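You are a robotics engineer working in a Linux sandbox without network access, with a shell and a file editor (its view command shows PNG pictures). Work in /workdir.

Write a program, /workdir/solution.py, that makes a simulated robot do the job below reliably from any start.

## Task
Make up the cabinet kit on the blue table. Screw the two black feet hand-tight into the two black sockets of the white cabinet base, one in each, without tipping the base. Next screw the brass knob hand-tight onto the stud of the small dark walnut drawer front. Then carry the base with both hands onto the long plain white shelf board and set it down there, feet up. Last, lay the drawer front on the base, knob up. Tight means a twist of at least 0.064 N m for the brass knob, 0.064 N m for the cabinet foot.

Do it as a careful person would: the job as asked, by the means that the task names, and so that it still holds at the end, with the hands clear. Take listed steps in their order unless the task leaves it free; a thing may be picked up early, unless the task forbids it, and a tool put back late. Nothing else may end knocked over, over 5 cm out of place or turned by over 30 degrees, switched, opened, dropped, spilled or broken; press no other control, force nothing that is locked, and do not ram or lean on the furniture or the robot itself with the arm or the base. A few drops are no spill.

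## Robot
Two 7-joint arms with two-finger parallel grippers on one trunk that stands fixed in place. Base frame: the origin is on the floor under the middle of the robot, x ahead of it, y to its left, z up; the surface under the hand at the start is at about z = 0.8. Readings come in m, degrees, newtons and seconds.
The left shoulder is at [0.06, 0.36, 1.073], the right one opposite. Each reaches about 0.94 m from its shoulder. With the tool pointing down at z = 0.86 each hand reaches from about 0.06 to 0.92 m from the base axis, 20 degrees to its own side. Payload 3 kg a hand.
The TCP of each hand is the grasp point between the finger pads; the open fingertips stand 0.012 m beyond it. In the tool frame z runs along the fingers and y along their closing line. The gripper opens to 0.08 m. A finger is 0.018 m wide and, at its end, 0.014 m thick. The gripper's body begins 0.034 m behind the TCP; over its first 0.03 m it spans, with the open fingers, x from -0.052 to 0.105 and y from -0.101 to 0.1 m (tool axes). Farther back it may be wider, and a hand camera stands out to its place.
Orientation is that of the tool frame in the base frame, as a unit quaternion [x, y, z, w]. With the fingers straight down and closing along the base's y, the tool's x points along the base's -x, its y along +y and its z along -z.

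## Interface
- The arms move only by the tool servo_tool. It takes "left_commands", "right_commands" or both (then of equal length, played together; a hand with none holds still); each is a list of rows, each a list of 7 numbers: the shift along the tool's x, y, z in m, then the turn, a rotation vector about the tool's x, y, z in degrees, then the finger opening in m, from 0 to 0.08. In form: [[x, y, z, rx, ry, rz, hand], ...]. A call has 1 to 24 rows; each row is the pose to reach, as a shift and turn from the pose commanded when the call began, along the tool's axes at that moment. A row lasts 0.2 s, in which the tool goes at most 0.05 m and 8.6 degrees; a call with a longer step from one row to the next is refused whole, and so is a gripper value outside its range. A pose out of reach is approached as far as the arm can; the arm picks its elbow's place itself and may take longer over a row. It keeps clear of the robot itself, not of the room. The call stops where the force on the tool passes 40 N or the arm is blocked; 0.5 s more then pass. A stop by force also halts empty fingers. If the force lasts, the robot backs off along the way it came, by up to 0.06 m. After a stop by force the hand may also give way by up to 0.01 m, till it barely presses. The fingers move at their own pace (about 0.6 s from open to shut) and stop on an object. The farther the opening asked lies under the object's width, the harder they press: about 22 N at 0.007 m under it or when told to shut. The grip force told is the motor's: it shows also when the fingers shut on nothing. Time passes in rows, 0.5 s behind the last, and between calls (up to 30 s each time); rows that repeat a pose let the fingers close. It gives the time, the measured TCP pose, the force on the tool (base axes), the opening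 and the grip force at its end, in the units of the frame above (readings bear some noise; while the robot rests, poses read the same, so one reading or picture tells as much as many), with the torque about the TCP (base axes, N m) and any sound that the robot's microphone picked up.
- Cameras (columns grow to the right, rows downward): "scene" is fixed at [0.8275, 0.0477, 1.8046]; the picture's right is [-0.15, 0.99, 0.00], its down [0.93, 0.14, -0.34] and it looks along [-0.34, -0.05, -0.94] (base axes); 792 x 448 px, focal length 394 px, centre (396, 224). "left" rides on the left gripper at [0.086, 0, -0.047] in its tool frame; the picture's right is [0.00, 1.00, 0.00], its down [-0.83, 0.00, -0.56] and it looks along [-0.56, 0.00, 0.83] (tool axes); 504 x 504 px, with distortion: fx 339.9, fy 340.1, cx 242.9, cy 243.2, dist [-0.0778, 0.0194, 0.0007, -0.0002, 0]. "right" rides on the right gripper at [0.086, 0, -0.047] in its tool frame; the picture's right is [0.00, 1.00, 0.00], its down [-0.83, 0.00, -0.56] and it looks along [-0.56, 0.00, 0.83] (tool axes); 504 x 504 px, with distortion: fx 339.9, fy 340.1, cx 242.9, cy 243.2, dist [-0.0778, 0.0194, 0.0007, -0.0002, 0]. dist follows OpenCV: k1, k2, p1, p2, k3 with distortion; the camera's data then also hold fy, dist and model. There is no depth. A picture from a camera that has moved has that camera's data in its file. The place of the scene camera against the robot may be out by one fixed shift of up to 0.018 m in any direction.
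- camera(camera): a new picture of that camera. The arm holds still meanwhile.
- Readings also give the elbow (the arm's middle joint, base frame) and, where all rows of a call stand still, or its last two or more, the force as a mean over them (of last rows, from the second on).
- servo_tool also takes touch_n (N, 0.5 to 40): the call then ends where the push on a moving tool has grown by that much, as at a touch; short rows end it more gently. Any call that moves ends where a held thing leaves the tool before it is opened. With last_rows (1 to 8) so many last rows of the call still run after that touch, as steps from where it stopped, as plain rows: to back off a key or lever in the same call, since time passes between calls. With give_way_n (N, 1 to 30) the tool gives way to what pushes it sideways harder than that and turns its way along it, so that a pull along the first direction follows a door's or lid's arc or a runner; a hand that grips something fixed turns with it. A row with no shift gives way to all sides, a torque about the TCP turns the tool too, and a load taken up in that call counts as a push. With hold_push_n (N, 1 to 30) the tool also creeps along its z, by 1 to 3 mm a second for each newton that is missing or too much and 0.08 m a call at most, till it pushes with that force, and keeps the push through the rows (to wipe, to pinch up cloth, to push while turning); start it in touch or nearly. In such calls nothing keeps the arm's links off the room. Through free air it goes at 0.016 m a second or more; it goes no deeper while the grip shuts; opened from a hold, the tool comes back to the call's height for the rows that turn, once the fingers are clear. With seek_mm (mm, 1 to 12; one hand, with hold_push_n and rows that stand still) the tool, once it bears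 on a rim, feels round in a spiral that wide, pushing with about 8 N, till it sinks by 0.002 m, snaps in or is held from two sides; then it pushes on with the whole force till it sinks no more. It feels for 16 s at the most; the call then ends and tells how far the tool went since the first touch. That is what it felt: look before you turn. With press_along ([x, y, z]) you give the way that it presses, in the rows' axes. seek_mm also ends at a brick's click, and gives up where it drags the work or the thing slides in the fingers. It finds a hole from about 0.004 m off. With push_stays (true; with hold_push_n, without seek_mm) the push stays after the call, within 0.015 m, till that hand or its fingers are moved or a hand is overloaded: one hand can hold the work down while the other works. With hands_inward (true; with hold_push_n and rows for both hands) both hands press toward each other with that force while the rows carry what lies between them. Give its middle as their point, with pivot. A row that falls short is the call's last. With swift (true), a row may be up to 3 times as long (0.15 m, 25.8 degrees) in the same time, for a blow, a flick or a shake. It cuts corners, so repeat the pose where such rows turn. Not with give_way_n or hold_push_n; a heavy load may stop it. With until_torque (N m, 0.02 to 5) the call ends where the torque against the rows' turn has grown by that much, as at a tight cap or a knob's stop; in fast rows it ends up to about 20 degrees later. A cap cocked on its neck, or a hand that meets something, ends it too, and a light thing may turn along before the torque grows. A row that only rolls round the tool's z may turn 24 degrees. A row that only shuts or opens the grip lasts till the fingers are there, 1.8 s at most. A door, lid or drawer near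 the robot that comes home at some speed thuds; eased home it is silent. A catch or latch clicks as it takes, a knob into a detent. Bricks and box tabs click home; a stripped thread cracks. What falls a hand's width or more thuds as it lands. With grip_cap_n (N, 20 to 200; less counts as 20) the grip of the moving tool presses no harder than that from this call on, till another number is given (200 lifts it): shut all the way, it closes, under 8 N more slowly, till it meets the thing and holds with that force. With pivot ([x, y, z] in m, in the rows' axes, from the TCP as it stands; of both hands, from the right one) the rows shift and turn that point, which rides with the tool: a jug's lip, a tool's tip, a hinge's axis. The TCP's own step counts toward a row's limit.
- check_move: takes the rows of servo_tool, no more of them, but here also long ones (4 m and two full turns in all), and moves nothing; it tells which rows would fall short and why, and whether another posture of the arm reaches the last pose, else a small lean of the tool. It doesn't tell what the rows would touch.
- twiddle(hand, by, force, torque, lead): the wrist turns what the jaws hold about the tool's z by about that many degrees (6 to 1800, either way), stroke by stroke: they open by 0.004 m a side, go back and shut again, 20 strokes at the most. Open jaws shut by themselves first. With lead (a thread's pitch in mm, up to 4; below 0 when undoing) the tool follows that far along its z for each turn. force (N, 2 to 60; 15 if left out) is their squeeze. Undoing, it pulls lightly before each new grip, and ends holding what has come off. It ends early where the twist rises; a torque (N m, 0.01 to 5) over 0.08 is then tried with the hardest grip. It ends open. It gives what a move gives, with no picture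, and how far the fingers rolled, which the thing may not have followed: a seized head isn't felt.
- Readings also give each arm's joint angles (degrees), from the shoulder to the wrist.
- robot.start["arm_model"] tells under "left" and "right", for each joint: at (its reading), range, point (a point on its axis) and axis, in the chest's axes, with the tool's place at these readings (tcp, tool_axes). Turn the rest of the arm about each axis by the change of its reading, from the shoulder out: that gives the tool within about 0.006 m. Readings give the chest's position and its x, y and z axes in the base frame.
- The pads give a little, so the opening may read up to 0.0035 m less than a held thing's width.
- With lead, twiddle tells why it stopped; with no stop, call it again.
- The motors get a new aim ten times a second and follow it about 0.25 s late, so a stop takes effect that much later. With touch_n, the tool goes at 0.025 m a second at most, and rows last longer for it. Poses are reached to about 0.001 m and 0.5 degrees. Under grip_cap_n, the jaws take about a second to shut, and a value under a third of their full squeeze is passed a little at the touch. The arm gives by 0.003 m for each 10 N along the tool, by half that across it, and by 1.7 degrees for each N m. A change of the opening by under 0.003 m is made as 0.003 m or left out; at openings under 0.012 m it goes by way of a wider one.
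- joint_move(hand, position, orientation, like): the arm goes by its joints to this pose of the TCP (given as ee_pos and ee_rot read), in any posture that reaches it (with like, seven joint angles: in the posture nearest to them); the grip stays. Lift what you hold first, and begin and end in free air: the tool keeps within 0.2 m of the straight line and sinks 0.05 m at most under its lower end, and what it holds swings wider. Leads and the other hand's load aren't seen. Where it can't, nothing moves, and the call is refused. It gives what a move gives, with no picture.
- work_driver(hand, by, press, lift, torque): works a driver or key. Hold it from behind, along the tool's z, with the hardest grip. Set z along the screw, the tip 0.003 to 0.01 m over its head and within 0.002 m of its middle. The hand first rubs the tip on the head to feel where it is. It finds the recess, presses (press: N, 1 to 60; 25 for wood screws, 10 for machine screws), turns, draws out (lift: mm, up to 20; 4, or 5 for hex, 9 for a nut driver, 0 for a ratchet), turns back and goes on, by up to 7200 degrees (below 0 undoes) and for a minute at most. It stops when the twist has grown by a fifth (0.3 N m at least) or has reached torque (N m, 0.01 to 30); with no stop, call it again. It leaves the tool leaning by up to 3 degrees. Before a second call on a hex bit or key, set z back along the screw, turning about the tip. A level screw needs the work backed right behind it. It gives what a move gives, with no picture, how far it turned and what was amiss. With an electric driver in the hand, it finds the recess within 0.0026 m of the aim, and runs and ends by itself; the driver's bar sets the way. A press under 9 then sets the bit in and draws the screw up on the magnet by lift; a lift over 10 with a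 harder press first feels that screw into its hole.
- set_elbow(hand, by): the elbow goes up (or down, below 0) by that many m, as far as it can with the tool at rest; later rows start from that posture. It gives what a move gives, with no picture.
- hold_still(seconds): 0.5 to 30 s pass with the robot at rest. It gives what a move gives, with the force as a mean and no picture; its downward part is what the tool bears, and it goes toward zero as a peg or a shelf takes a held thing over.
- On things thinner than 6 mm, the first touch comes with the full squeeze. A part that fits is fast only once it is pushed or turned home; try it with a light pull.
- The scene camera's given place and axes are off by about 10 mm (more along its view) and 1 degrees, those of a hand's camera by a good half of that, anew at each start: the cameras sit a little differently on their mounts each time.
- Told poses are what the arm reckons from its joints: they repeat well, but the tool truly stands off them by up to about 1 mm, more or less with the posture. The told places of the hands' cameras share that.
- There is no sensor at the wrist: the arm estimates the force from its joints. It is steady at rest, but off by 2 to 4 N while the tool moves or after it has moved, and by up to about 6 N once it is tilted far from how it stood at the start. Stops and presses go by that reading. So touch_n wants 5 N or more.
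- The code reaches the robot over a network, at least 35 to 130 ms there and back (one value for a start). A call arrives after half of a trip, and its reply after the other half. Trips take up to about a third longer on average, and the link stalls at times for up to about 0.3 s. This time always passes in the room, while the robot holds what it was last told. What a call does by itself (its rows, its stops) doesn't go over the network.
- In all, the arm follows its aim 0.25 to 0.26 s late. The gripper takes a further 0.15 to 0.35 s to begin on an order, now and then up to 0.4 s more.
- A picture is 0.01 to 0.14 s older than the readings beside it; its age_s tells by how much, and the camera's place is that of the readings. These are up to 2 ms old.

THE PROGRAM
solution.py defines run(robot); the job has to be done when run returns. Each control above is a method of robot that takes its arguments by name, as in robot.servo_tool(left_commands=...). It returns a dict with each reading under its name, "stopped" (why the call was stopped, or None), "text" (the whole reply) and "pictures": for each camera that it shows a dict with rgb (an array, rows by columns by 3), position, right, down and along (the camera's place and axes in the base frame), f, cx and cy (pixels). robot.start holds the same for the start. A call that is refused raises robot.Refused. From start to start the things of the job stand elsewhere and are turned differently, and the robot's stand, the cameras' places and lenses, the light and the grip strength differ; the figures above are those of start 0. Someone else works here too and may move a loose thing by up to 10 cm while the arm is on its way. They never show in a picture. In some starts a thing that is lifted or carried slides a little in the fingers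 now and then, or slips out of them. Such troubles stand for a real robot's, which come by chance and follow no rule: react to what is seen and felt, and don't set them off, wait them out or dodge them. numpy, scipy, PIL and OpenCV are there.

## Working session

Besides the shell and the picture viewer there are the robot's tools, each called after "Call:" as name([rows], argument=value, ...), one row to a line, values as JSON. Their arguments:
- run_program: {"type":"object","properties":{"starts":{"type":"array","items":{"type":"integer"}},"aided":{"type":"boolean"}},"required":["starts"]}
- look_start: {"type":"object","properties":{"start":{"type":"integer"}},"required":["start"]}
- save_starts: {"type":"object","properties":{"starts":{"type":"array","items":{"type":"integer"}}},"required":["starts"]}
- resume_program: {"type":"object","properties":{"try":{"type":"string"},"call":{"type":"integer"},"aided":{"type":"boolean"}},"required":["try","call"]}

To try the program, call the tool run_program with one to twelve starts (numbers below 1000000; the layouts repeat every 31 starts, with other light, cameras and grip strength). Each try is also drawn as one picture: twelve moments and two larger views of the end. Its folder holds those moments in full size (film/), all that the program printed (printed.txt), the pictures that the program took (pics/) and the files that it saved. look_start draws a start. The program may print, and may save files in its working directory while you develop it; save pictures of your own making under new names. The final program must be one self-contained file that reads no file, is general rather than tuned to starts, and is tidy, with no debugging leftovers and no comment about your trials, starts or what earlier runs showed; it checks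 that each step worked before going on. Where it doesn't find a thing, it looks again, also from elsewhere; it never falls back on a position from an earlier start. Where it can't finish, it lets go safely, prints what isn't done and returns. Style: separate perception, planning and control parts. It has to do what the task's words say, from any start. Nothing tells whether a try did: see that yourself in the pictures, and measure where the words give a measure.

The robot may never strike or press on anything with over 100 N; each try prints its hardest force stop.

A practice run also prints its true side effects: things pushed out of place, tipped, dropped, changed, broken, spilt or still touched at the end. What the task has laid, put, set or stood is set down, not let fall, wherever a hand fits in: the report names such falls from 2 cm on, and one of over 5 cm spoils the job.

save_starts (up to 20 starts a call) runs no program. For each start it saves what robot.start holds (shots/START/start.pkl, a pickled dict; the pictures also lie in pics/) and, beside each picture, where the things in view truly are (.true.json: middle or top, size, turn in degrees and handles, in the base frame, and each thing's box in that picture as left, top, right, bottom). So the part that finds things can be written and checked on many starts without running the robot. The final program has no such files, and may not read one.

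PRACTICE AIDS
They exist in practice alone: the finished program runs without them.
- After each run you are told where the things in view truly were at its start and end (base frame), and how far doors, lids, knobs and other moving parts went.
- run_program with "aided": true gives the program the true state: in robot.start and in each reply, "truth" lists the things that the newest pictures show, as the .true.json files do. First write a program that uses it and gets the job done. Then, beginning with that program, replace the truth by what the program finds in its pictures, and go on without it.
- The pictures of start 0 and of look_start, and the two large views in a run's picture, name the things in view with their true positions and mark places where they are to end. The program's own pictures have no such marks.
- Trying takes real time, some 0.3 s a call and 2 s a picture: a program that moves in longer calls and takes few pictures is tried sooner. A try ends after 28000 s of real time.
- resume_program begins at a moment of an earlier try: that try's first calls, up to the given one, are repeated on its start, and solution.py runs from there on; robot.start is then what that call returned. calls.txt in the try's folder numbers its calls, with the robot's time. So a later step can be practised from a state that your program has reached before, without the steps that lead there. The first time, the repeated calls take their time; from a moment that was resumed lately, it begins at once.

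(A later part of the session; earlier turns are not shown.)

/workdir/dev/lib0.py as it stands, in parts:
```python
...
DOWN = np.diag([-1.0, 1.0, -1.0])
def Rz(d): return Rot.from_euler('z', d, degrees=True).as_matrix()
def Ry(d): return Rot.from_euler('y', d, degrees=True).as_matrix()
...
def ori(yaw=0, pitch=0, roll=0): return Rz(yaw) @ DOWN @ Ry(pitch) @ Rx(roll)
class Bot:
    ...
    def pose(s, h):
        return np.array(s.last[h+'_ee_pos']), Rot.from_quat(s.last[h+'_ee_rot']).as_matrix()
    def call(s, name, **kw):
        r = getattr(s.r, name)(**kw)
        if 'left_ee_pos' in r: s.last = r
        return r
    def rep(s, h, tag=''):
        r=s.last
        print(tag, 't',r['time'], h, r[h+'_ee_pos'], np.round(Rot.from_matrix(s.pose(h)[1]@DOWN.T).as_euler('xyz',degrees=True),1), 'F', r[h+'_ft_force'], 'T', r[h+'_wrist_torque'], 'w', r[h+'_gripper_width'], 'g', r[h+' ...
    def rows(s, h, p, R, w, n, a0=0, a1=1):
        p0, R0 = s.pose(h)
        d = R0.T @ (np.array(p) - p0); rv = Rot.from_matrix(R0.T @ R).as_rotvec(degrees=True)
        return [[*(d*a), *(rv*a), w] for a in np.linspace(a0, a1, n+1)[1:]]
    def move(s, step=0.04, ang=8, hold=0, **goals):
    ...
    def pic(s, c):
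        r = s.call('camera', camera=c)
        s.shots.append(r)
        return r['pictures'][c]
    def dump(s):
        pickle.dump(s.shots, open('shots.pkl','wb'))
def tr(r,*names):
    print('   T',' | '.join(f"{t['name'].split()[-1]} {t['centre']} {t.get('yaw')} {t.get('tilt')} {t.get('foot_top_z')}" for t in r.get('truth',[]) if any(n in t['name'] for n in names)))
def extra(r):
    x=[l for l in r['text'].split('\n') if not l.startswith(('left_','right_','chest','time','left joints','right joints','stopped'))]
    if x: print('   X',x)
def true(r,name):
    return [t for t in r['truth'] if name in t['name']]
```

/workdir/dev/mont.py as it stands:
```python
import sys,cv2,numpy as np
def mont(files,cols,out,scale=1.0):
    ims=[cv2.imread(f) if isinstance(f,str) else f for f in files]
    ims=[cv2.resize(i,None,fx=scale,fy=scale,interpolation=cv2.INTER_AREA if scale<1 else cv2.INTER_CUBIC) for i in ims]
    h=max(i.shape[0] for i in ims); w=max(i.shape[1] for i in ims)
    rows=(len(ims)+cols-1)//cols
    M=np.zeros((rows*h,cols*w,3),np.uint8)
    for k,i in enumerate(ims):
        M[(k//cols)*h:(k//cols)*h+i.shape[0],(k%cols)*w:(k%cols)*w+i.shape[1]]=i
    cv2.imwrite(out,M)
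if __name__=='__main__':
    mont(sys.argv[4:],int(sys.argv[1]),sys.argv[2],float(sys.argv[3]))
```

```bash
cd /workdir; head -8 runs/005_start0/printed.txt; grep -n "X\|up" runs/005_start0/printed.txt; python3 dev/mont.py 3 dev/m.png 0.8 $(ls runs/005_start0/pics/0*.png | grep -v 000_ | head -6); python3 dev/mont.py 1 dev/m2.png 0.7 runs/005_start0/film.png
```

```text
grip t 4.9 left [0.6502, 0.2, 0.8188] [0. 0. 0.] F [0.0, -2.7, -0.1] T [0.45, 0.07, -0.08] w 0.032 g 21.6 stop None
20 [0.6096, 0.0195, 0.8901] [0.6094, 0.0199, 0.8794] [-0.2, 1.5, 2.1]
      [0.631, -0.165, 0.822] 79 [0.787, 0.857]
12 [0.61, 0.0124, 0.8899] [0.6104, 0.0125, 0.8798] [-0.9, -0.9, 1.5]
      [0.631, -0.165, 0.822] 79 [0.787, 0.857]
8 [0.6102, 0.0082, 0.8899] [0.6105, 0.0084, 0.8809] [-1.2, 0.6, 1.5]
      [0.631, -0.165, 0.822] 79 [0.787, 0.857]
6 [0.6093, 0.0059, 0.8907] [0.6095, 0.0059, 0.8803] [0.1, 0.2, 1.6]
37:   X ['fingers rolled: 360.0', 'strokes: 4']
40:   X ['fingers rolled: 196.0', 'strokes: 7']
```

View /workdir/dev/m.png

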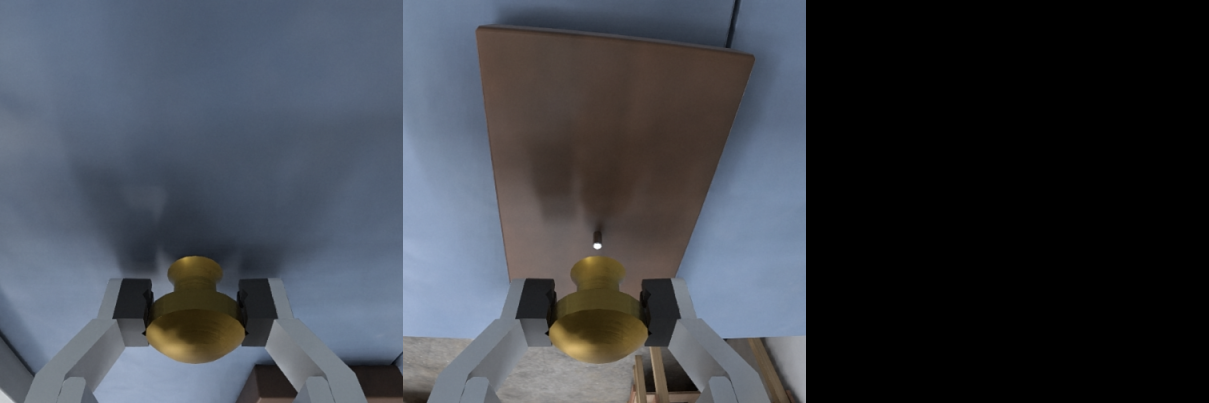

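View /workdir/dev/m2.png

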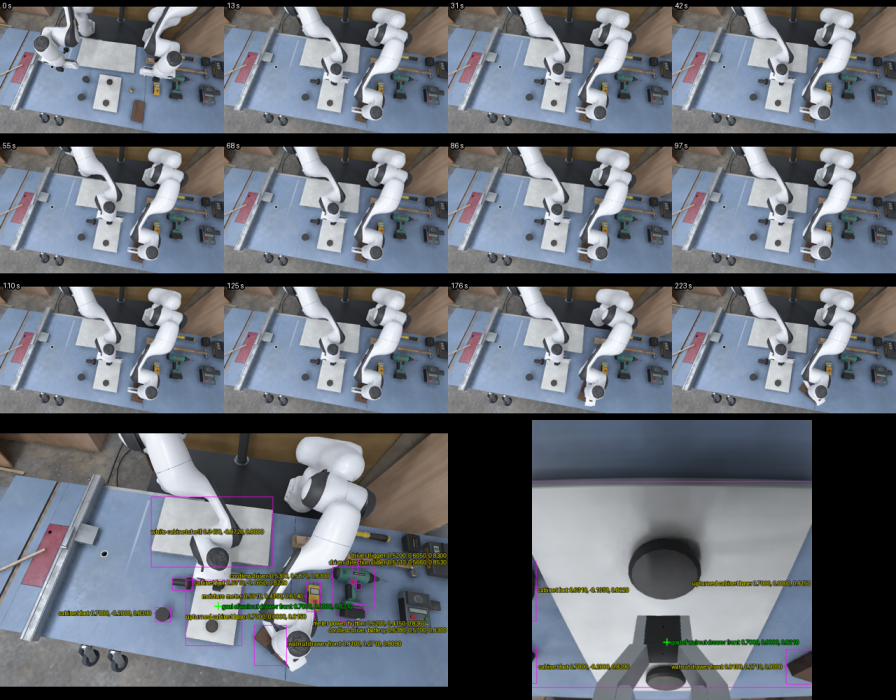

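```bash
cd /workdir; head -8 runs/005_start0/calls.txt; cat dev/lib0.py > solution.py; cat >> solution.py <<'E'
def run(robot):
    b=Bot(robot)
    def s(r): b.rep('right'); extra(r); tr(r,'foot')
    s(b.move(right=([0.63,-0.2,0.93],ori()),left=([0.65,0.2,0.87],ori())))
    s(b.move(right=([0.63,-0.2,0.870],ori()),left=([0.65,0.2,0.819],ori()),step=0.02))
    s(b.move(right=([0.63,-0.2,0.870],ori(),0.0),left=([0.65,0.2,0.819],ori(),0.0)))
    b.pic('left')
    s(b.move(right=([0.63,-0.2,0.92],ori()),left=([0.65,0.2,0.86],ori()),step=0.02))
    s(b.move(right=([0.61,0,0.92],ori()),left=([0.811,0.272,0.86],ori())))
    b.pic('right')
E
```

```text
1 1.9 s servo_tool
2 3.2 s servo_tool
3 4.9 s servo_tool
4 4.9 s camera
5 6.2 s servo_tool
6 8.0 s servo_tool
7 8.0 s camera
8 8.9 s servo_tool
```

Call:
run_program(starts=[0], aided=true)

```text
start 0: the program ran to its end; ended at 8 s after 7 calls; force stops 0; side effects: front knob is still touched; cabinet foot is still touched; picture: runs/006_start0/film.png
truly, at the start (base frame, m): upturned cabinet base middle [0.7, 0.0, 0.815], turned -180.0 degrees; walnut drawer front middle [0.811, 0.272, 0.809], turned 175.0 degrees; white cabinet shelf middle [0.345, -0.072, 0.808], turned -89.0 degrees; meter power button middle [0.62, 0.415, 0.836], slid to -0.0 (shut 0.0, open 0.003); cabinet foot middle [0.63, -0.2, 0.839], turned 90.0 degrees; brass knob middle [0.65, 0.2, 0.814], turned 90.0 degrees; moisture meter middle [0.591, 0.415, 0.814], turned 90.0 degrees; cabinet foot middle [0.78, -0.2, 0.839], turned 90.0 degrees; driver direction slider middle [0.511, 0.566, 0.853], slid to 0.01 (shut 0.0, open 0.02); nail batten middle [0.34, 0.42, 0.819], turned 92.0 degrees; cordless driver battery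 middle [0.638, 0.57, 0.83], turned 90.0 degrees; cordless driver middle [0.53, 0.587, 0.83], turned 90.0 degrees; driver trigger middle [0.52, 0.605, 0.83], slid to -0.0 (shut 0.0, open 0.008); rubber mallet middle [0.255, 0.61, 0.829], turned -90.0 degrees
truly, at the end (base frame, m): upturned cabinet base middle [0.7, 0.0, 0.815], turned -180.0 degrees; walnut drawer front middle [0.811, 0.272, 0.809], turned 175.0 degrees; white cabinet shelf middle [0.345, -0.072, 0.808], turned -89.0 degrees; brass knob middle [0.811, 0.272, 0.857], turned 90.0 degrees; cabinet foot middle [0.611, 0.0, 0.889], turned 90.0 degrees; meter power button middle [0.62, 0.415, 0.836], slid to -0.0 (shut 0.0, open 0.003); moisture meter middle [0.591, 0.415, 0.814], turned 90.0 degrees; cabinet foot middle [0.78, -0.2, 0.839], turned 90.0 degrees; cordless driver battery middle [0.638, 0.57, 0.83], turned 90.0 degrees; driver direction slider middle [0.511, 0.566, 0.853], slid to 0.01 (shut 0.0, open 0.02); cordless driver middle [0.53, 0.587, 0.83], turned 90.0 degrees; driver trigger middle [0.52, 0.605, 0.83], slid to -0.0 (shut 0.0, open 0.008)
truly, parts that move: meter power button slides from 0 (shut) to 3 (open) mm: -0 at the start, -0 to -0 on the way, -0 at the end; driver direction slider slides from 0 (shut) to 20 (open) mm: 10 at the start, 10 to 10 on the way, 10 at the end; driver trigger slides from 0 (shut) to 8 (open) mm: -0 at the start, -0 to -0 on the way, -0 at the end; third castor fork turns from 0 (shut) to 360 (open) degrees: 0 at the start, 0 to 0 on the way, 0 at the end; third castor wheel turns from 0 (shut) to 360 (open) degrees: -0 at the start, -0 to -0 on the way, -0 at the end
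 t 1.9 right [0.6303, -0.1999, 0.9299] [-0.1  0.   0.1] F [-0.4, 0.0, -1.1] T [-0.07, 0.01, 0.08] w 0.08 g 0.0 stop None
   T foot [0.63, -0.2, 0.839] 90.0 0 [0.8, 0.878] | foot [0.78, -0.2, 0.839] 90.0 0 [0.8, 0.878]
 t 3.2 right [0.6297, -0.2, 0.8695] [0.  0.  0.1] F [-1.2, 0.0, 1.0] T [-0.16, -0.15, 0.12] w 0.08 g 0.0 stop None
   T foot [0.63, -0.2, 0.839] 90.0 0 [0.8, 0.878] | foot [0.78, -0.2, 0.839] 90.0 0 [0.8, 0.878]
 t 4.9 right [0.6296, -0.2002, 0.8705] [-0.1 -0.  -0.5] F [-1.5, -0.7, 0.5] T [-0.06, -0.18, 0.04] w 0.056 g 21.5 stop None
   T foot [0.63, -0.2, 0.839] 90.0 0 [0.8, 0.878] | foot [0.78, -0.2, 0.839] 90.0 0 [0.8, 0.878]
 t 6.1 right [0.6304, -0.2003, 0.9195] [0.  0.  0.2] F [-0.7, 0.6, -3.0] T [-0.12, 0.02, -0.14] w 0.056 g 21.8 stop None
   T foot [0.631, -0.2, 0.888] 91.0 0 [0.849, 0.927] | foot [0.78, -0.2, 0.839] 90.0 0 [0.8, 0.878]
 t 7.9 right [0.6097, -0.0002, 0.9208] [ 0.2 -0.1 -0. ] F [-2.0, -0.6, 1.2] T [0.02, -0.07, -0.17] w 0.056 g 21.7 stop None
   T foot [0.61, 0.0, 0.889] 90.0 1 [0.85, 0.929] | foot [0.78, -0.2, 0.839] 90.0 0 [0.8, 0.878]
```

```bash
cd /workdir; cat dev/lib0.py > solution.py; cat >> solution.py <<'E'
def run(robot):
    b=Bot(robot)
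    def s(r): b.rep('right'); extra(r); tr(r,'foot')
    s(robot.start); print(list(robot.start))
    s(b.move(right=([0.61,0,0.92],ori()),left=([0.811,0.272,0.86],ori())))
    s(b.move(right=([0.63,-0.17,0.95],ori(),0.08)))
    b.pic('right')
E
```

```text
(no output)
```

Call:
resume_program(try="005_start0", call=5, aided=true)

```text
start 0: the program ran to its end; ended at 10 s after 3 calls; force stops 0; side effects: cabinet foot tipped; front knob is still touched; picture: runs/007_start0/film.png
truly, at the start (base frame, m): upturned cabinet base middle [0.7, 0.0, 0.815], turned -180.0 degrees; walnut drawer front middle [0.811, 0.272, 0.809], turned 175.0 degrees; white cabinet shelf middle [0.345, -0.072, 0.808], turned -89.0 degrees; meter power button middle [0.62, 0.415, 0.836], slid to -0.0 (shut 0.0, open 0.003); cabinet foot middle [0.63, -0.2, 0.839], turned 90.0 degrees; brass knob middle [0.65, 0.2, 0.814], turned 90.0 degrees; moisture meter middle [0.591, 0.415, 0.814], turned 90.0 degrees; cabinet foot middle [0.78, -0.2, 0.839], turned 90.0 degrees; driver direction slider middle [0.511, 0.566, 0.853], slid to 0.01 (shut 0.0, open 0.02); nail batten middle [0.34, 0.42, 0.819], turned 92.0 degrees; cordless driver battery middle [0.638, 0.57, 0.83], turned 90.0 degrees; cordless driver middle [0.53, 0.587, 0.83], turned 90.0 degrees; driver trigger middle [0.52, 0.605, 0.83], slid to -0.0 (shut 0.0, open 0.008); rubber mallet middle [0.255, 0.61, 0.829], turned -90.0 degrees
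truly, at the end (base frame, m): upturned cabinet base middle [0.7, 0.0, 0.815], turned -180.0 degrees; walnut drawer front middle [0.811, 0.272, 0.809], turned 175.0 degrees; white cabinet shelf middle [0.345, -0.072, 0.808], turned -89.0 degrees; brass knob middle [0.811, 0.273, 0.855], turned 90.0 degrees; cabinet foot middle [0.631, -0.165, 0.822], turned 89.0 degrees; cabinet foot middle [0.78, -0.2, 0.839], turned 90.0 degrees; meter power button middle [0.62, 0.415, 0.836], slid to -0.0 (shut 0.0, open 0.003); moisture meter middle [0.591, 0.415, 0.814], turned 90.0 degrees; cordless driver battery middle [0.638, 0.57, 0.83], turned 90.0 degrees; driver direction slider middle [0.511, 0.566, 0.853], slid to 0.01 (shut 0.0, open 0.02); cordless driver middle [0.53, 0.587, 0.83], turned 90.0 degrees; third castor fork middle [0.965, -0.382, 0.768], turned to 0.0 degrees (shut 0.0, open 360.0); driver trigger middle [0.52, 0.605, 0.83], slid to -0.0 (shut 0.0, open 0.008)
truly, parts that move: meter power button slides from 0 (shut) to 3 (open) mm: -0 at the start, -0 to -0 on the way, -0 at the end; driver direction slider slides from 0 (shut) to 20 (open) mm: 10 at the start, 10 to 10 on the way, 10 at the end; driver trigger slides from 0 (shut) to 8 (open) mm: -0 at the start, -0 to -0 on the way, -0 at the end; third castor fork turns from 0 (shut) to 360 (open) degrees: 0 at the start, 0 to 0 on the way, 0 at the end; third castor wheel turns from 0 (shut) to 360 (open) degrees: -0 at the start, -0 to -0 on the way, -0 at the end
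 t 6.2 right [0.6303, -0.2004, 0.9199] [0.  0.1 0.2] F [-0.7, 0.8, -1.6] T [-0.09, 0.04, -0.13] w 0.0362 g 0.1 stop stopped in row 3 (right hand): the held thing left the tool; the commanded pose is now the measured one
   T foot [0.63, -0.164, 0.823] 89.0 78 [0.787, 0.858] | foot [0.78, -0.2, 0.839] 90.0 0 [0.8, 0.878]
['stopped', 'text', 'time', 'left_ee_pos', 'left_ee_rot', 'left_ft_force', 'left_wrist_torque', 'left_gripper_width', 'left_grip_force', 'left_joint angles', 'left_elbow', 'right_ee_pos', 'right_ee_rot', 'right_ft_force', 'right_wrist_torque', 'right_gripper_width', 'right_grip_force', 'right_joint angles', 'right_elbow', "left joints allow a turn about the tool's z of", "right joints allow a turn about the tool's z of", 'chest position', 'chest axes', 'stopped in row 3 (right hand)', 'truth', 'pictures', 'arm_model']
 t 8.0 right [0.6106, 0.0002, 0.9202] [-0.2  0.1  0.1] F [-1.4, -0.7, 1.9] T [0.08, -0.05, -0.19] w 0.0368 g 0.1 stop None
   T foot [0.631, -0.165, 0.822] 89.0 79 [0.787, 0.857] | foot [0.78, -0.2, 0.839] 90.0 0 [0.8, 0.878]
 t 9.5 right [0.6289, -0.1701, 0.9492] [ 0.5 -0.2 -0.1] F [0.1, 1.7, 0.4] T [-0.15, 0.17, 0.07] w 0.08 g 0.1 stop None
   T foot [0.631, -0.165, 0.822] 89.0 79 [0.787, 0.857] | foot [0.78, -0.2, 0.839] 90.0 0 [0.8, 0.878]
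```

```bash
cd /workdir; cat dev/lib0.py > solution.py; cat >> solution.py <<'E'
def run(robot):
    b=Bot(robot)
    b.move(right=([0.63,-0.2,0.93],ori()),left=([0.65,0.2,0.87],ori()))
    b.move(right=([0.63,-0.2,0.870],ori()),left=([0.65,0.2,0.819],ori()),step=0.02)
    b.move(right=([0.63,-0.2,0.870],ori(),0.0),left=([0.65,0.2,0.819],ori(),0.0))
    r=b.move(right=([0.63,-0.2,0.92],ori()),left=([0.65,0.2,0.86],ori()),step=0.02)
    if r['stopped']: print(r['stopped']); return
    r=b.move(right=([0.61,0,0.92],ori()),left=([0.811,0.272,0.86],ori()))
    if r['stopped']: print(r['stopped']); return
    for h,c,z1,z0,offs in (('right',[0.6095,0],0.915,0.89,[12,8,6,5,4,3,2,0]),('left',[0.811,0.2715],0.855,0.83,[0])):
        for o in offs:
            xy=[c[0],c[1]+o/1000]
            b.move(**{h:([*xy,z1],ori())},hold=1)
            r=b.move(**{h:([*xy,z0],ori())},step=0.002,touch_n=6); p1=r[h+'_ee_pos']; extra(r)
            t=min(true(r,'foot' if h=='right' else 'knob'),key=lambda t:abs(t['centre'][1]-c[1])); print(o,p1,t['centre'],t['tilt'],t['foot_top_z'],true(r,'base')[0]['centre'])
            if o: 
                r=b.move(**{h:([*xy,z1],ori())},step=0.004); extra(r)
                if r['stopped']: b.rep(h,'up')
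    for h,c,part,board,w,y0 in (('left',0.272,'knob','drawer',0.05,90),('right',0,'foot','base',0.075,180)):
        def st(r,tag):
            t=min(true(r,part),key=lambda t:abs(t['centre'][1]-c)); d=true(r,board)[0]
            print(tag,'yaw',round(Rot.from_matrix(b.pose(h)[1]@DOWN.T).as_euler('xyz',degrees=True)[2],1),'part',t['yaw'],'board',d['yaw'],'rel',(d['yaw']-t['yaw'])%360,'z',r[h+'_ee_pos'][2],'F',r[h+'_ft_force'],'Tz',r[h+'_wrist_torque'][2],'w',r[h+'_gripper_width'],(r['stopped'] or '')[:70]); extra(r)
        def go(rows,**k): return b.call('servo_tool',**{h+'_commands':rows},**k)
        def turn(a,n,**k): return go([[0,0,0,0,0,a*i/n,0] for i in range(1,n+1)],**k)
        def back(a):
            go([[0,0,0,0,0,0,w]]); n=int(a//20)+1
            go([[0,0,0,0,0,-a*i/n,w] for i in range(1,n+1)])
            return go([[0,0,0,0,0,0,0]])
        st(b.last,'start')
        st(turn(90,9,hold_push_n=6),'turn')
        st(back(y0+90),'back')
        st(turn(240,24,hold_push_n=6),'turn')
        st(back(240),'back')
        st(turn(160,16,hold_push_n=6),'turn')
        for i in range(9): st(turn(8,2,hold_push_n=6),'t6')
        for i in range(2): st(turn(8,2,hold_push_n=14),'t14')
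        for i in range(3): st(turn(8,2,hold_push_n=28),'t28')
        st(go([[0,0,-0.005,0,0,0,0]]),'rel')
        st(go([[0,0,0,0,0,0,w]]),'open')
E
```

```text
(no output)
```

Call:
run_program(starts=[0], aided=true)

```text
start 0: the program ran to its end; ended at 130 s after 80 calls; force stops 1, the hardest at 40 N; side effects: none; picture: runs/008_start0/film.png
truly, at the start (base frame, m): upturned cabinet base middle [0.7, 0.0, 0.815], turned -180.0 degrees; walnut drawer front middle [0.811, 0.272, 0.809], turned 175.0 degrees; white cabinet shelf middle [0.345, -0.072, 0.808], turned -89.0 degrees; meter power button middle [0.62, 0.415, 0.836], slid to -0.0 (shut 0.0, open 0.003); cabinet foot middle [0.63, -0.2, 0.839], turned 90.0 degrees; brass knob middle [0.65, 0.2, 0.814], turned 90.0 degrees; moisture meter middle [0.591, 0.415, 0.814], turned 90.0 degrees; cabinet foot middle [0.78, -0.2, 0.839], turned 90.0 degrees; driver direction slider middle [0.511, 0.566, 0.853], slid to 0.01 (shut 0.0, open 0.02); nail batten middle [0.34, 0.42, 0.819], turned 92.0 degrees; cordless driver battery middle [0.638, 0.57, 0.83], turned 90.0 degrees; cordless driver middle [0.53, 0.587, 0.83], turned 90.0 degrees; driver trigger middle [0.52, 0.605, 0.83], slid to -0.0 (shut 0.0, open 0.008); rubber mallet middle [0.255, 0.61, 0.829], turned -90.0 degrees
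truly, at the end (base frame, m): upturned cabinet base middle [0.696, -0.019, 0.815], turned 163.0 degrees; walnut drawer front middle [0.814, 0.272, 0.809], turned -61.0 degrees; white cabinet shelf middle [0.345, -0.072, 0.808], turned -89.0 degrees; brass knob middle [0.814, 0.272, 0.833], turned -149.0 degrees; cabinet foot middle [0.61, 0.006, 0.869], turned -106.0 degrees; meter power button middle [0.62, 0.415, 0.836], slid to -0.0 (shut 0.0, open 0.003); moisture meter middle [0.591, 0.415, 0.814], turned 90.0 degrees; cabinet foot middle [0.78, -0.2, 0.839], turned 90.0 degrees; cordless driver battery middle [0.638, 0.57, 0.83], turned 90.0 degrees; driver direction slider middle [0.511, 0.566, 0.853], slid to 0.01 (shut 0.0, open 0.02); cordless driver middle [0.53, 0.587, 0.83], turned 90.0 degrees; driver trigger middle [0.52, 0.605, 0.83], slid to -0.0 (shut 0.0, open 0.008)
truly, parts that move: meter power button slides from 0 (shut) to 3 (open) mm: -0 at the start, -0 to -0 on the way, -0 at the end; driver direction slider slides from 0 (shut) to 20 (open) mm: 10 at the start, 10 to 10 on the way, 10 at the end; driver trigger slides from 0 (shut) to 8 (open) mm: -0 at the start, -0 to -0 on the way, -0 at the end; third castor fork turns from 0 (shut) to 360 (open) degrees: 0 at the start, 0 to 0 on the way, 0 at the end; third castor wheel turns from 0 (shut) to 360 (open) degrees: -0 at the start, -0 to -0 on the way, -0 at the end
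.9, -0.5] Tz 0.06 w 0.0554 
   X ['stops so far: 1, the hardest at 40 N']
turn yaw 20.0 part -40.0 board -180.0 rel 220.0 z 0.8984 F [0.7, 1.4, 5.0] Tz 0.01 w 0.0554 
   X ['stops so far: 1, the hardest at 40 N']
t6 yaw 12.0 part -48.0 board -180.0 rel 228.0 z 0.8983 F [-0.3, 1.6, 4.7] Tz -0.01 w 0.0554 
   X ['stops so far: 1, the hardest at 40 N']
t6 yaw 3.9 part -56.0 board -180.0 rel 236.0 z 0.8982 F [0.4, 0.4, 5.2] Tz 0.03 w 0.0554 
   X ['stops so far: 1, the hardest at 40 N']
t6 yaw -3.8 part -64.0 board -180.0 rel 244.0 z 0.8982 F [1.2, 2.1, 6.1] Tz 0.1 w 0.0554 
   X ['stops so far: 1, the hardest at 40 N']
t6 yaw -11.9 part -72.0 board -180.0 rel 252.0 z 0.8981 F [0.3, 0.8, 7.3] Tz 0.02 w 0.0554 
   X ['stops so far: 1, the hardest at 40 N']
t6 yaw -19.8 part -80.0 board -180.0 rel 260.0 z 0.898 F [-0.2, 1.8, 4.6] Tz 0.02 w 0.0554 
   X ['stops so far: 1, the hardest at 40 N']
t6 yaw -27.8 part -88.0 board -180.0 rel 268.0 z 0.898 F [1.6, 0.3, 5.6] Tz 0.04 w 0.0554 
   X ['stops so far: 1, the hardest at 40 N']
t6 yaw -35.2 part -91.0 board 179.0 rel 270.0 z 0.8974 F [-1.3, 0.1, 6.0] Tz 0.38 w 0.055 
   X ['stops so far: 1, the hardest at 40 N']
t6 yaw -43.0 part -97.0 board 173.0 rel 270.0 z 0.8967 F [-0.7, 1.5, 5.6] Tz 0.58 w 0.0554 
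   X ['stops so far: 1, the hardest at 40 N']
t6 yaw -51.1 part -101.0 board 169.0 rel 270.0 z 0.896 F [-1.8, 1.3, 3.7] Tz 0.32 w 0.0557 
   X ['stops so far: 1, the hardest at 40 N']
t14 yaw -58.8 part -104.0 board 166.0 rel 270.0 z 0.8945 F [-2.5, 0.8, 9.8] Tz 0.65 w 0.056 
   X ['stops so far: 1, the hardest at 40 N']
t14 yaw -67.3 part -104.0 board 166.0 rel 270.0 z 0.893 F [-1.3, -2.5, 12.4] Tz 0.49 w 0.055 
   X ['stops so far: 1, the hardest at 40 N']
t28 yaw -75.0 part -104.0 board 166.0 rel 270.0 z 0.8801 F [0.3, 0.1, 0.8] Tz 0.14 w 0.0326 stopped in row 2 (right hand): the held thing left the tool; the comma
   X ['stops so far: 1, the hardest at 40 N']
t28 yaw -81.6 part -106.0 board 164.0 rel 270.0 z 0.8784 F [-5.4, -0.2, 18.1] Tz 0.75 w 0.033 
   X ['stops so far: 1, the hardest at 40 N']
t28 yaw -90.0 part -106.0 board 163.0 rel 269.0 z 0.875 F [-8.2, -2.0, 22.8] Tz 0.68 w 0.0326 
   X ['stops so far: 1, the hardest at 40 N']
rel yaw -90.2 part -106.0 board 163.0 rel 269.0 z 0.875 F [-5.7, 0.3, 13.5] Tz 0.61 w 0.0326 
   X ['stops so far: 1, the hardest at 40 N']
open yaw -90.2 part -106.0 board 163.0 rel 269.0 z 0.875 F [-1.7, 0.6, 2.1] Tz 0.14 w 0.0746 
   X ['stops so far: 1, the hardest at 40 N']
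```

```bash
cd /workdir; grep -v "stops so far" runs/008_start0/printed.txt | head -37 | cut -c1-190
```

```text
12 [0.6097, 0.0128, 0.9007] [0.61, 0.013, 0.869] 1 [0.83, 0.908] [0.7, 0.0, 0.815]
8 [0.6096, 0.0082, 0.9007] [0.61, 0.008, 0.869] 0 [0.83, 0.908] [0.7, 0.0, 0.815]
6 [0.6098, 0.0064, 0.9006] [0.61, 0.007, 0.869] 1 [0.83, 0.908] [0.7, 0.0, 0.815]
5 [0.6095, 0.005, 0.9009] [0.61, 0.005, 0.869] 1 [0.83, 0.908] [0.7, 0.0, 0.815]
4 [0.6097, 0.0045, 0.9004] [0.61, 0.005, 0.869] 0 [0.83, 0.908] [0.7, 0.0, 0.815]
3 [0.6096, 0.0032, 0.9007] [0.61, 0.003, 0.869] 1 [0.83, 0.909] [0.7, 0.0, 0.815]
2 [0.6099, 0.0017, 0.9049] [0.61, 0.002, 0.874] 0 [0.834, 0.913] [0.7, 0.001, 0.815]
0 [0.6097, 0.0004, 0.9065] [0.608, 0.0, 0.874] 0 [0.834, 0.913] [0.698, 0.0, 0.815]
0 [0.8115, 0.2714, 0.8403] [0.811, 0.272, 0.835] 0 [0.821, 0.85] [0.698, 0.0, 0.815]
start yaw 0.0 part 90.0 board 175.0 rel 85.0 z 0.8403 F [0.9, 0.2, 2.7] Tz 0.17 w 0.032 stopped in row 10 (left hand): the force on the tool changed by as muc
turn yaw -90.3 part 0.0 board 175.0 rel 175.0 z 0.8398 F [-0.3, -0.8, 4.6] Tz -0.03 w 0.032 
back yaw 90.0 part 0.0 board 174.0 rel 174.0 z 0.8369 F [-1.5, -0.6, 0.8] Tz -0.08 w 0.032 
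turn yaw -150.0 part 120.0 board 173.0 rel 53.0 z 0.8357 F [0.8, -1.4, 7.5] Tz -0.15 w 0.032 
back yaw 89.8 part 121.0 board 173.0 rel 52.0 z 0.8325 F [0.0, -2.9, 0.8] Tz -0.01 w 0.0272 
turn yaw -70.0 part -39.0 board 14.0 rel 53.0 z 0.8305 F [-1.9, -2.2, 6.7] Tz 0.06 w 0.0272 
t6 yaw -77.9 part -47.0 board 6.0 rel 53.0 z 0.8305 F [0.2, -1.6, 6.1] Tz 0.2 w 0.0272 
t6 yaw -85.9 part -55.0 board -2.0 rel 53.0 z 0.8305 F [-2.1, -1.6, 7.1] Tz -0.09 w 0.0272 
t6 yaw -93.5 part -62.0 board -7.0 rel 55.0 z 0.8307 F [0.0, -8.3, 4.6] Tz 0.56 w 0.0272 
t6 yaw -101.2 part -70.0 board -8.0 rel 62.0 z 0.8307 F [-2.7, -10.4, 5.6] Tz 0.61 w 0.0272 
t6 yaw -109.0 part -78.0 board -9.0 rel 69.0 z 0.8308 F [-5.2, -12.0, 7.5] Tz 0.67 w 0.0272 
t6 yaw -116.8 part -86.0 board -10.0 rel 76.0 z 0.8309 F [-3.0, -12.2, 6.3] Tz 0.72 w 0.0272 
t6 yaw -124.7 part -93.0 board -10.0 rel 83.0 z 0.8311 F [-4.8, -13.3, 8.2] Tz 0.74 w 0.0272 
t6 yaw -133.6 part -102.0 board -14.0 rel 88.0 z 0.8306 F [-0.8, -0.5, 0.7] Tz -0.22 w 0.0275 stopped in row 2 (left hand): the force on the tool passed its limit a
t6 yaw -141.2 part -110.0 board -22.0 rel 88.0 z 0.8306 F [-0.7, -1.3, 6.9] Tz 0.35 w 0.0275 
t14 yaw -149.1 part -118.0 board -30.0 rel 88.0 z 0.8305 F [-2.2, -3.6, 13.3] Tz 0.09 w 0.0275 
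t14 yaw -156.7 part -125.0 board -37.0 rel 88.0 z 0.8305 F [-3.9, -2.3, 13.4] Tz 0.24 w 0.0275 
t28 yaw -164.3 part -133.0 board -45.0 rel 88.0 z 0.8305 F [1.4, 0.4, 26.1] Tz 0.4 w 0.0275 
t28 yaw -172.5 part -141.0 board -53.0 rel 88.0 z 0.8307 F [1.5, -2.0, 26.0] Tz 0.49 w 0.0275 
t28 yaw 179.3 part -149.0 board -61.0 rel 88.0 z 0.8307 F [-1.0, -1.8, 25.8] Tz 0.25 w 0.0275 
rel yaw 179.3 part -149.0 board -61.0 rel 88.0 z 0.8307 F [2.7, -2.4, 17.3] Tz 0.24 w 0.0275 
open yaw 178.7 part -149.0 board -61.0 rel 88.0 z 0.8308 F [-0.3, -2.4, 1.4] Tz 0.11 w 0.0506 
start yaw -0.0 part 91.0 board 180.0 rel 89.0 z 0.9066 F [-2.3, 1.2, 0.7] Tz 0.22 w 0.056 
turn yaw -90.2 part 1.0 board 180.0 rel 179.0 z 0.9058 F [-3.3, 1.7, 5.5] Tz -0.02 w 0.056 
back yaw -179.8 part 1.0 board -180.0 rel 179.0 z 0.9031 F [0.3, 0.2, -1.1] Tz 0.15 w 0.056 
turn yaw -60.1 part 120.0 board -180.0 rel 60.0 z 0.9013 F [-3.1, 1.9, 3.8] Tz -0.05 w 0.056 
back yaw -179.8 part 120.0 board -180.0 rel 60.0 z 0.8995 F [0.6, 0.9, -0.5] Tz 0.06 w 0.0554 
turn yaw 20.0 part -40.0 board -180.0 rel 220.0 z 0.8984 F [0.7, 1.4, 5.0] Tz 0.01 w 0.0554 
```

```bash
cd /workdir; cat > dev/exp1.py <<'E'
SH={'left':np.array([0.06,0.36]),'right':np.array([0.06,-0.36])}
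def az(h,p): d=np.array(p[:2])-SH[h]; return np.degrees(np.arctan2(d[1],d[0]))
def wrap(a,per=360): return (a+per/2)%per-per/2
class Lost(Exception): pass
def run(robot):
    b=Bot(robot)
    try: job(b)
    except Lost as e:
        print('LOST',e); h=e.args[0]; p,R=b.pose(h); b.call('hold_still',seconds=1.5); tr(b.last,'foot','knob','drawer','base')
        b.move(**{h:(p+[0,0,0.08],R,0.08)}); b.pic(h); b.move(**{h:(p+[0,0,0.1],Rz(50)@R,0.08)}); b.pic(h)
    finally: b.dump()
def job(b):
    def mv(**k):
        r=b.move(**k)
        if r['stopped']:
            if 'left the tool' in r['stopped']: raise Lost('right' if 'right hand' in r['stopped'] else 'left')
            if 'touch_n' not in k: print('STOP',r['stopped'])
        return r
    def T(n): return true(b.last,n)
    def yaw(h):
        y=Rot.from_matrix(b.pose(h)[1]@DOWN.T).as_euler('xyz',degrees=True)[2]
        e=az(h,b.pose(h)[0])+b.last[h+'_joint angles'][6]*(1 if h=='left' else -1)
        return e+wrap(y-e)
    def go(h,rows,**k): return b.call('servo_tool',**{h+'_commands':[[float(v) for v in r] for r in rows]},**k)
    def roll(h,a,st,**k):
        n=int(np.ceil(abs(a)/st)); return go(h,[[0,0,0,0,0,-a*i/n,b.open[h]] for i in range(1,n+1)],**k)
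    def grip(h,w): b.open[h]=w; return go(h,[[0,0,0,0,0,0,w]])
    def view(h,t,y,dist,pitch):
        R=ori(y,pitch); c=np.array(t)-R@np.array([-0.64,0,0.77])*dist
        return (c-R@np.array([0.086,0,-0.047]),R)
    def screw(h,part,board,pitch,w,push,start_yaw):
        p0=b.pose(h)[0]; a=az(h,p0); lo,hi=(a-100,a+190) if h=='right' else (a-190,a+100)
        done=0
        def st(tag):
            t=min(T(part),key=lambda t:np.linalg.norm(np.array(t['centre'][:2])-p0[:2])); d=T(board)[0]; r=b.last
            print(tag,round(done),'board',d['yaw'],'rel',(d['yaw']-t['yaw'])%360,t['foot_top_z'][0],'z',r[h+'_ee_pos'][2],'F',r[h+'_ft_force'],'Tz',r[h+'_wrist_torque'][2],'w',r[h+'_gripper_width'],(r['stopped'] or '')[20:70]); extra(r)
        st('start')
        while done<525:
            if done:
                go(h,[[0,0,-0.002,0,0,0,0]]); grip(h,w); roll(h,hi-yaw(h),22)
                p,R=b.pose(h); mv(**{h:([p0[0],p0[1],p0[2]-pitch*done/360],ori(hi))}); grip(h,0)
            s=min(yaw(h)-lo,526-done); roll(h,-s,15,hold_push_n=5); done+=s; st('run')
        for i in range(3):
            roll(h,-10,3,hold_push_n=push); done+=10; st('end')
        b.pic(h)
        go(h,[[0,0,-0.0003*push,0,0,0,0]])
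    mv(left=([0.5,0.2,1.2],ori(0,34)),right=([0.5,-0.25,1.2],ori(0,34))); b.pic('left'); b.pic('right')
    mv(left=([0.68,0.18,1.15],ori(0,20)),right=([0.68,-0.22,1.15],ori(0,20))); b.pic('left'); b.pic('right'); b.rep('left')
    park={'left':([0.45,0.42,1.08],ori()),'right':([0.45,-0.45,1.08],ori())}
    c=np.array(T('base')[0]['centre'])
    for h,o,s in (('left','right',-1),('right','left',1)):
        mv(**{o:park[o]})
        for y,d,pi in ((-20,0.3,0),(30,0.2,-10),(90,0.24,5),(160,0.25,25)):
            mv(**{h:view(h,c+[-0.06,0,0],s*y,d,pi)}); b.pic(h)
    mv(right=([0.65,-0.2,1.0],ori(30)))
    for k in range(2):
        f=max([t for t in T('foot') if t['centre'][2]<0.85],key=lambda t:t['centre'][0])['centre']
        mv(right=([f[0],f[1],0.97],ori(20))); mv(right=([f[0],f[1],0.93],ori(20))); b.pic('right')
        f=max([t for t in T('foot') if t['centre'][2]<0.85],key=lambda t:t['centre'][0])['centre']
        mv(right=([f[0],f[1],0.90],ori(20))); b.pic('right'); mv(right=([f[0],f[1],0.872],ori(20)),step=0.015); grip('right',0); b.rep('right','foot')
        mv(right=([f[0],f[1],0.914],ori(20)),step=0.015)
        B=T('base')[0]; socks=[np.array(B['centre'])+Rz(B['yaw'])@[s*0.09,0,0] for s in (1,-1)]
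        socks=[s for s in socks if all(np.linalg.norm(s[:2]-t['centre'][:2])>0.02 for t in T('foot'))]
        s=min(socks,key=lambda s:s[0])
        mv(right=([s[0],s[1],0.914],ori(20)),step=0.03); b.pic('right')
        for d in [(0,0),(0,2),(0,-2),(2,0),(-2,0)]:
            xy=s[:2]+np.array(d)/1000
            mv(right=([*xy,0.912],ori(20))); mv(right=([*xy,0.897],ori(20)),step=0.002,touch_n=6); print('touch',b.pose('right')[0])
            if b.pose('right')[0][2]>0.9045: break
        screw('right','foot','base',0.003,0.075,5,20)
        if k==0:
            B=T('base')[0]; p,R=b.pose('right'); dth=-90-wrap(B['yaw'],180); c=np.array(B['centre']); c[2]=p[2]; rows=[]
            for a in np.linspace(0,1,21)[1:]:
                q=c+Rz(a*dth)@(p-c); rows.append([*(R.T@(q-p)),0,0,-a*dth,0])
            for a in (1,2,3): rows.append([*(R.T@(q-p+[-0.015*a,0,0])),0,0,-dth,0])
            r=go('right',rows); b.rep('right','turned'); tr(r,'base','foot'); b.pic('right')
        grip('right',0.08); p,R=b.pose('right'); mv(right=(p+[0,0,0.07],R)); b.pic('right')
    mv(right=park['right'])
    D=T('drawer')[0]; c=np.array(D['centre']); y=wrap(D['yaw']+90,180); Rt=Ry(-12)@ori(y)
    mv(left=([c[0],c[1],0.95],Rt)); b.pic('left'); mv(left=([c[0],c[1],0.845],Rt)); mv(left=([c[0],c[1],0.82],Rt),step=0.003,touch_n=6); b.rep('left','on drawer'); tr(b.last,'drawer')
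    r=go('left',[[*(Rt.T@[-0.008*i,0,0]),0,0,0,0.08] for i in (0,0,1,2,3,4,5)],hold_push_n=10,press_along=[float(v) for v in Rt.T@[0,0,-1]]); b.rep('left','dragged'); tr(r,'drawer')
    p,R=b.pose('left'); mv(left=(p+[0,0,0.06],R))
    k=T('knob')[0]['centre']; mv(left=([k[0],k[1],0.93],ori(-90))); b.pic('left'); k=T('knob')[0]['centre']
    mv(left=([k[0],k[1],0.86],ori(-90),0.055)); b.pic('left'); mv(left=([k[0],k[1],0.820],ori(-90)),step=0.015); grip('left',0)
    mv(left=([k[0],k[1],0.862],ori(-90)),step=0.015); c=np.array(T('drawer')[0]['centre'])
    mv(left=([c[0],c[1],0.862],ori(-90)),step=0.03); b.pic('left')
    for d in [(0,0),(0,1.5),(0,-1.5),(1.5,0),(-1.5,0)]:
        xy=c[:2]+np.array(d)/1000
        mv(left=([*xy,0.848],ori(-90))); mv(left=([*xy,0.832],ori(-90)),step=0.002,touch_n=6); print('touch',b.pose('left')[0])
        if b.pose('left')[0][2]>0.8397: break
    screw('left','knob','drawer',0.002,0.05,12,-90)
    grip('left',0.08); p,R=b.pose('left'); mv(left=(p+[0,0,0.13],R)); b.pic('left')
    B=T('base')[0]; c=np.array(B['centre']); y=wrap(B['yaw']-90,180); u=Rz(y)@[0,1,0]; tilt=-10
    def hands(d,z): return dict(left=([*(c+u*d)[:2],z],ori(y-90,tilt)),right=([*(c-u*d)[:2],z],ori(y+90,tilt)))
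    roll('left',y-90-yaw('left'),20)
    mv(**hands(0.172,0.97)); b.pic('left'); b.pic('right'); tr(b.last,'base','drawer','shelf')
    print('READY')
E
cat dev/lib0.py dev/exp1.py > solution.py
```

```text
(no output)
```

Call:
run_program(starts=[1], aided=true)

```text
start 1: the program ran to its end; ended at 195 s after 136 calls; force stops 0; side effects: none; picture: runs/009_start1/film.png
truly, at the start (base frame, m): upturned cabinet base middle [0.75, 0.0, 0.815], turned -180.0 degrees; walnut drawer front middle [0.794, 0.313, 0.809], turned -164.0 degrees; white cabinet shelf middle [0.389, -0.003, 0.808], turned 83.0 degrees; brass knob middle [0.7, 0.2, 0.814], turned 90.0 degrees; cabinet foot middle [0.68, -0.2, 0.839], turned 90.0 degrees; meter power button middle [0.67, 0.415, 0.836], slid to -0.0 (shut 0.0, open 0.003); moisture meter middle [0.641, 0.415, 0.814], turned 90.0 degrees; nail batten middle [0.39, 0.42, 0.819], turned 92.0 degrees; cabinet foot middle [0.83, -0.2, 0.839], turned 90.0 degrees; driver direction slider middle [0.561, 0.566, 0.853], slid to 0.01 (shut 0.0, open 0.02); cordless driver middle [0.58, 0.587, 0.83], turned 90.0 degrees; cordless driver battery middle [0.688, 0.57, 0.83], turned 90.0 degrees
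truly, at the end (base frame, m): upturned cabinet base middle [0.773, -0.027, 0.815], turned 75.0 degrees; walnut drawer front middle [0.755, 0.312, 0.809], turned -178.0 degrees; white cabinet shelf middle [0.389, -0.003, 0.808], turned 83.0 degrees; cabinet foot middle [0.796, 0.06, 0.869], turned 166.0 degrees; cabinet foot middle [0.749, -0.113, 0.869], turned -99.0 degrees; brass knob middle [0.755, 0.312, 0.832], turned -103.0 degrees; meter power button middle [0.67, 0.415, 0.836], slid to -0.0 (shut 0.0, open 0.003); moisture meter middle [0.641, 0.415, 0.814], turned 90.0 degrees; third castor fork middle [1.015, -0.382, 0.768], turned to 0.0 degrees (shut 0.0, open 360.0); third castor wheel middle [1.05, -0.365, 0.737], turned to -0.0 degrees (shut 0.0, open 360.0)
truly, parts that move: meter power button slides from 0 (shut) to 3 (open) mm: -0 at the start, -0 to -0 on the way, -0 at the end; driver direction slider slides from 0 (shut) to 20 (open) mm: 10 at the start, 10 to 10 on the way, 10 at the end; first nail slides from 0 (shut) to 20 (open) mm: 0 at the start, 0 to 0 on the way, 0 at the end; table fence slides from 0 (shut) to 420 (open) mm: 0 at the start, 0 to 0 on the way, 0 at the end; driver trigger slides from 0 (shut) to 8 (open) mm: -0 at the start, -0 to -0 on the way, -0 at the end; third castor fork turns from 0 (shut) to 360 (open) degrees: 0 at the start, 0 to 0 on the way, 0 at the end; third castor wheel turns from 0 (shut) to 360 (open) degrees: -0 at the start, -0 to -0 on the way, -0 at the end; second castor fork turns from 0 (shut) to 360 (open) degrees: 0 at the start, 0 to 0 on the way, 0 at the end
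0.59 w 0.0553 
end 556 board 167.0 rel 270.0 0.83 z 0.9014 F [1.6, -0.2, 3.7] Tz 0.37 w 0.0549 
turned t 85.9 right [0.7461, 0.0658, 0.9024] [  0.4   0.2 -32.2] F [1.7, 2.6, 3.1] T [-0.14, 0.34, 0.11] w 0.0549 g 42.5 stop None
   T base [0.748, -0.024, 0.816] 91.0 0 [0.8, 0.832] | foot [0.746, 0.066, 0.87] -178.0 0 [0.831, 0.91] | foot [0.673, -0.203, 0.839] 95.0 0 [0.8, 0.878]
foot t 96.1 right [0.6732, -0.204, 0.8717] [-0.2 -0.1 20. ] F [2.0, 1.6, 3.0] T [-0.08, 0.21, 0.22] w 0.0554 g 43.5 stop None
touch [ 0.7493 -0.1137  0.907 ]
start 0 board 91.0 rel 354.0 0.834 z 0.907 F [-0.5, -0.1, 2.6] Tz 0.26 w 0.0547 ght hand): the force on the tool changed by as muc
run 100 board 91.0 rel 94.0 0.834 z 0.9063 F [3.9, 0.3, 3.8] Tz 0.31 w 0.0547 
run 390 board 91.0 rel 24.0 0.831 z 0.9038 F [2.9, 1.0, 6.1] Tz 0.07 w 0.0551 
run 526 board 91.0 rel 161.0 0.83 z 0.9023 F [-0.1, 0.1, 6.0] Tz 0.14 w 0.0554 
end 536 board 91.0 rel 170.0 0.83 z 0.9022 F [0.1, 1.3, 4.5] Tz 0.17 w 0.0554 
end 546 board 85.0 rel 174.0 0.83 z 0.9022 F [2.1, 1.0, 6.4] Tz 0.56 w 0.0554 
end 556 board 75.0 rel 174.0 0.83 z 0.9022 F [1.4, 2.8, 4.2] Tz 0.49 w 0.0554 
on drawer t 144.1 left [0.7943, 0.3128, 0.8409] [ 11.4  -3.3 -74.4] F [-0.2, 0.2, 0.5] T [0.04, 0.22, 0.07] w 0.0799 g 0.0 stop stopped in row 4 (left hand): the force on the tool changed by as much as was asked; the commanded pose now lies on the row's line, as far along as the tool got
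   T front [0.794, 0.313, 0.809] -164.0 0 [0.8, 0.818]
dragged t 146.1 left [0.7567, 0.3124, 0.8407] [ 11.3  -3.4 -74.4] F [3.5, -0.1, 9.0] T [-0.03, 0.7, 0.25] w 0.0796 g 0.0 stop None
   T front [0.756, 0.313, 0.809] -164.0 0 [0.8, 0.818]
touch [0.7538 0.3129 0.8414]
start 0 board -165.0 rel 105.0 0.821 z 0.8414 F [0.0, 0.1, 0.7] Tz 0.01 w 0.0308 ft hand): the force on the tool changed by as much
run 104 board -166.0 rel 207.0 0.82 z 0.8411 F [0.5, -0.2, 2.6] Tz -0.04 w 0.0308 
run 393 board -167.0 rel 136.0 0.819 z 0.8394 F [0.5, 0.9, 4.1] Tz -0.19 w 0.0306 
run 526 board -168.0 rel 268.0 0.818 z 0.8382 F [2.3, -0.9, 4.4] Tz -0.11 w 0.0306 
end 536 board -168.0 rel 278.0 0.818 z 0.8381 F [-1.0, -0.5, 11.4] Tz 0.15 w 0.0306 
end 546 board -169.0 rel 286.0 0.818 z 0.8381 F [-1.3, -0.5, 10.7] Tz 0.23 w 0.0306 
end 556 board -178.0 rel 285.0 0.818 z 0.838 F [0.7, -0.1, 11.9] Tz 0.17 w 0.0306 
   T base [0.773, -0.027, 0.815] 75.0 0 [0.8, 0.83] | front [0.755, 0.312, 0.809] -178.0 0 [0.8, 0.818] | shelf [0.389, -0.003, 0.808] 83.0 0 [0.8, 0.816]
READY
```

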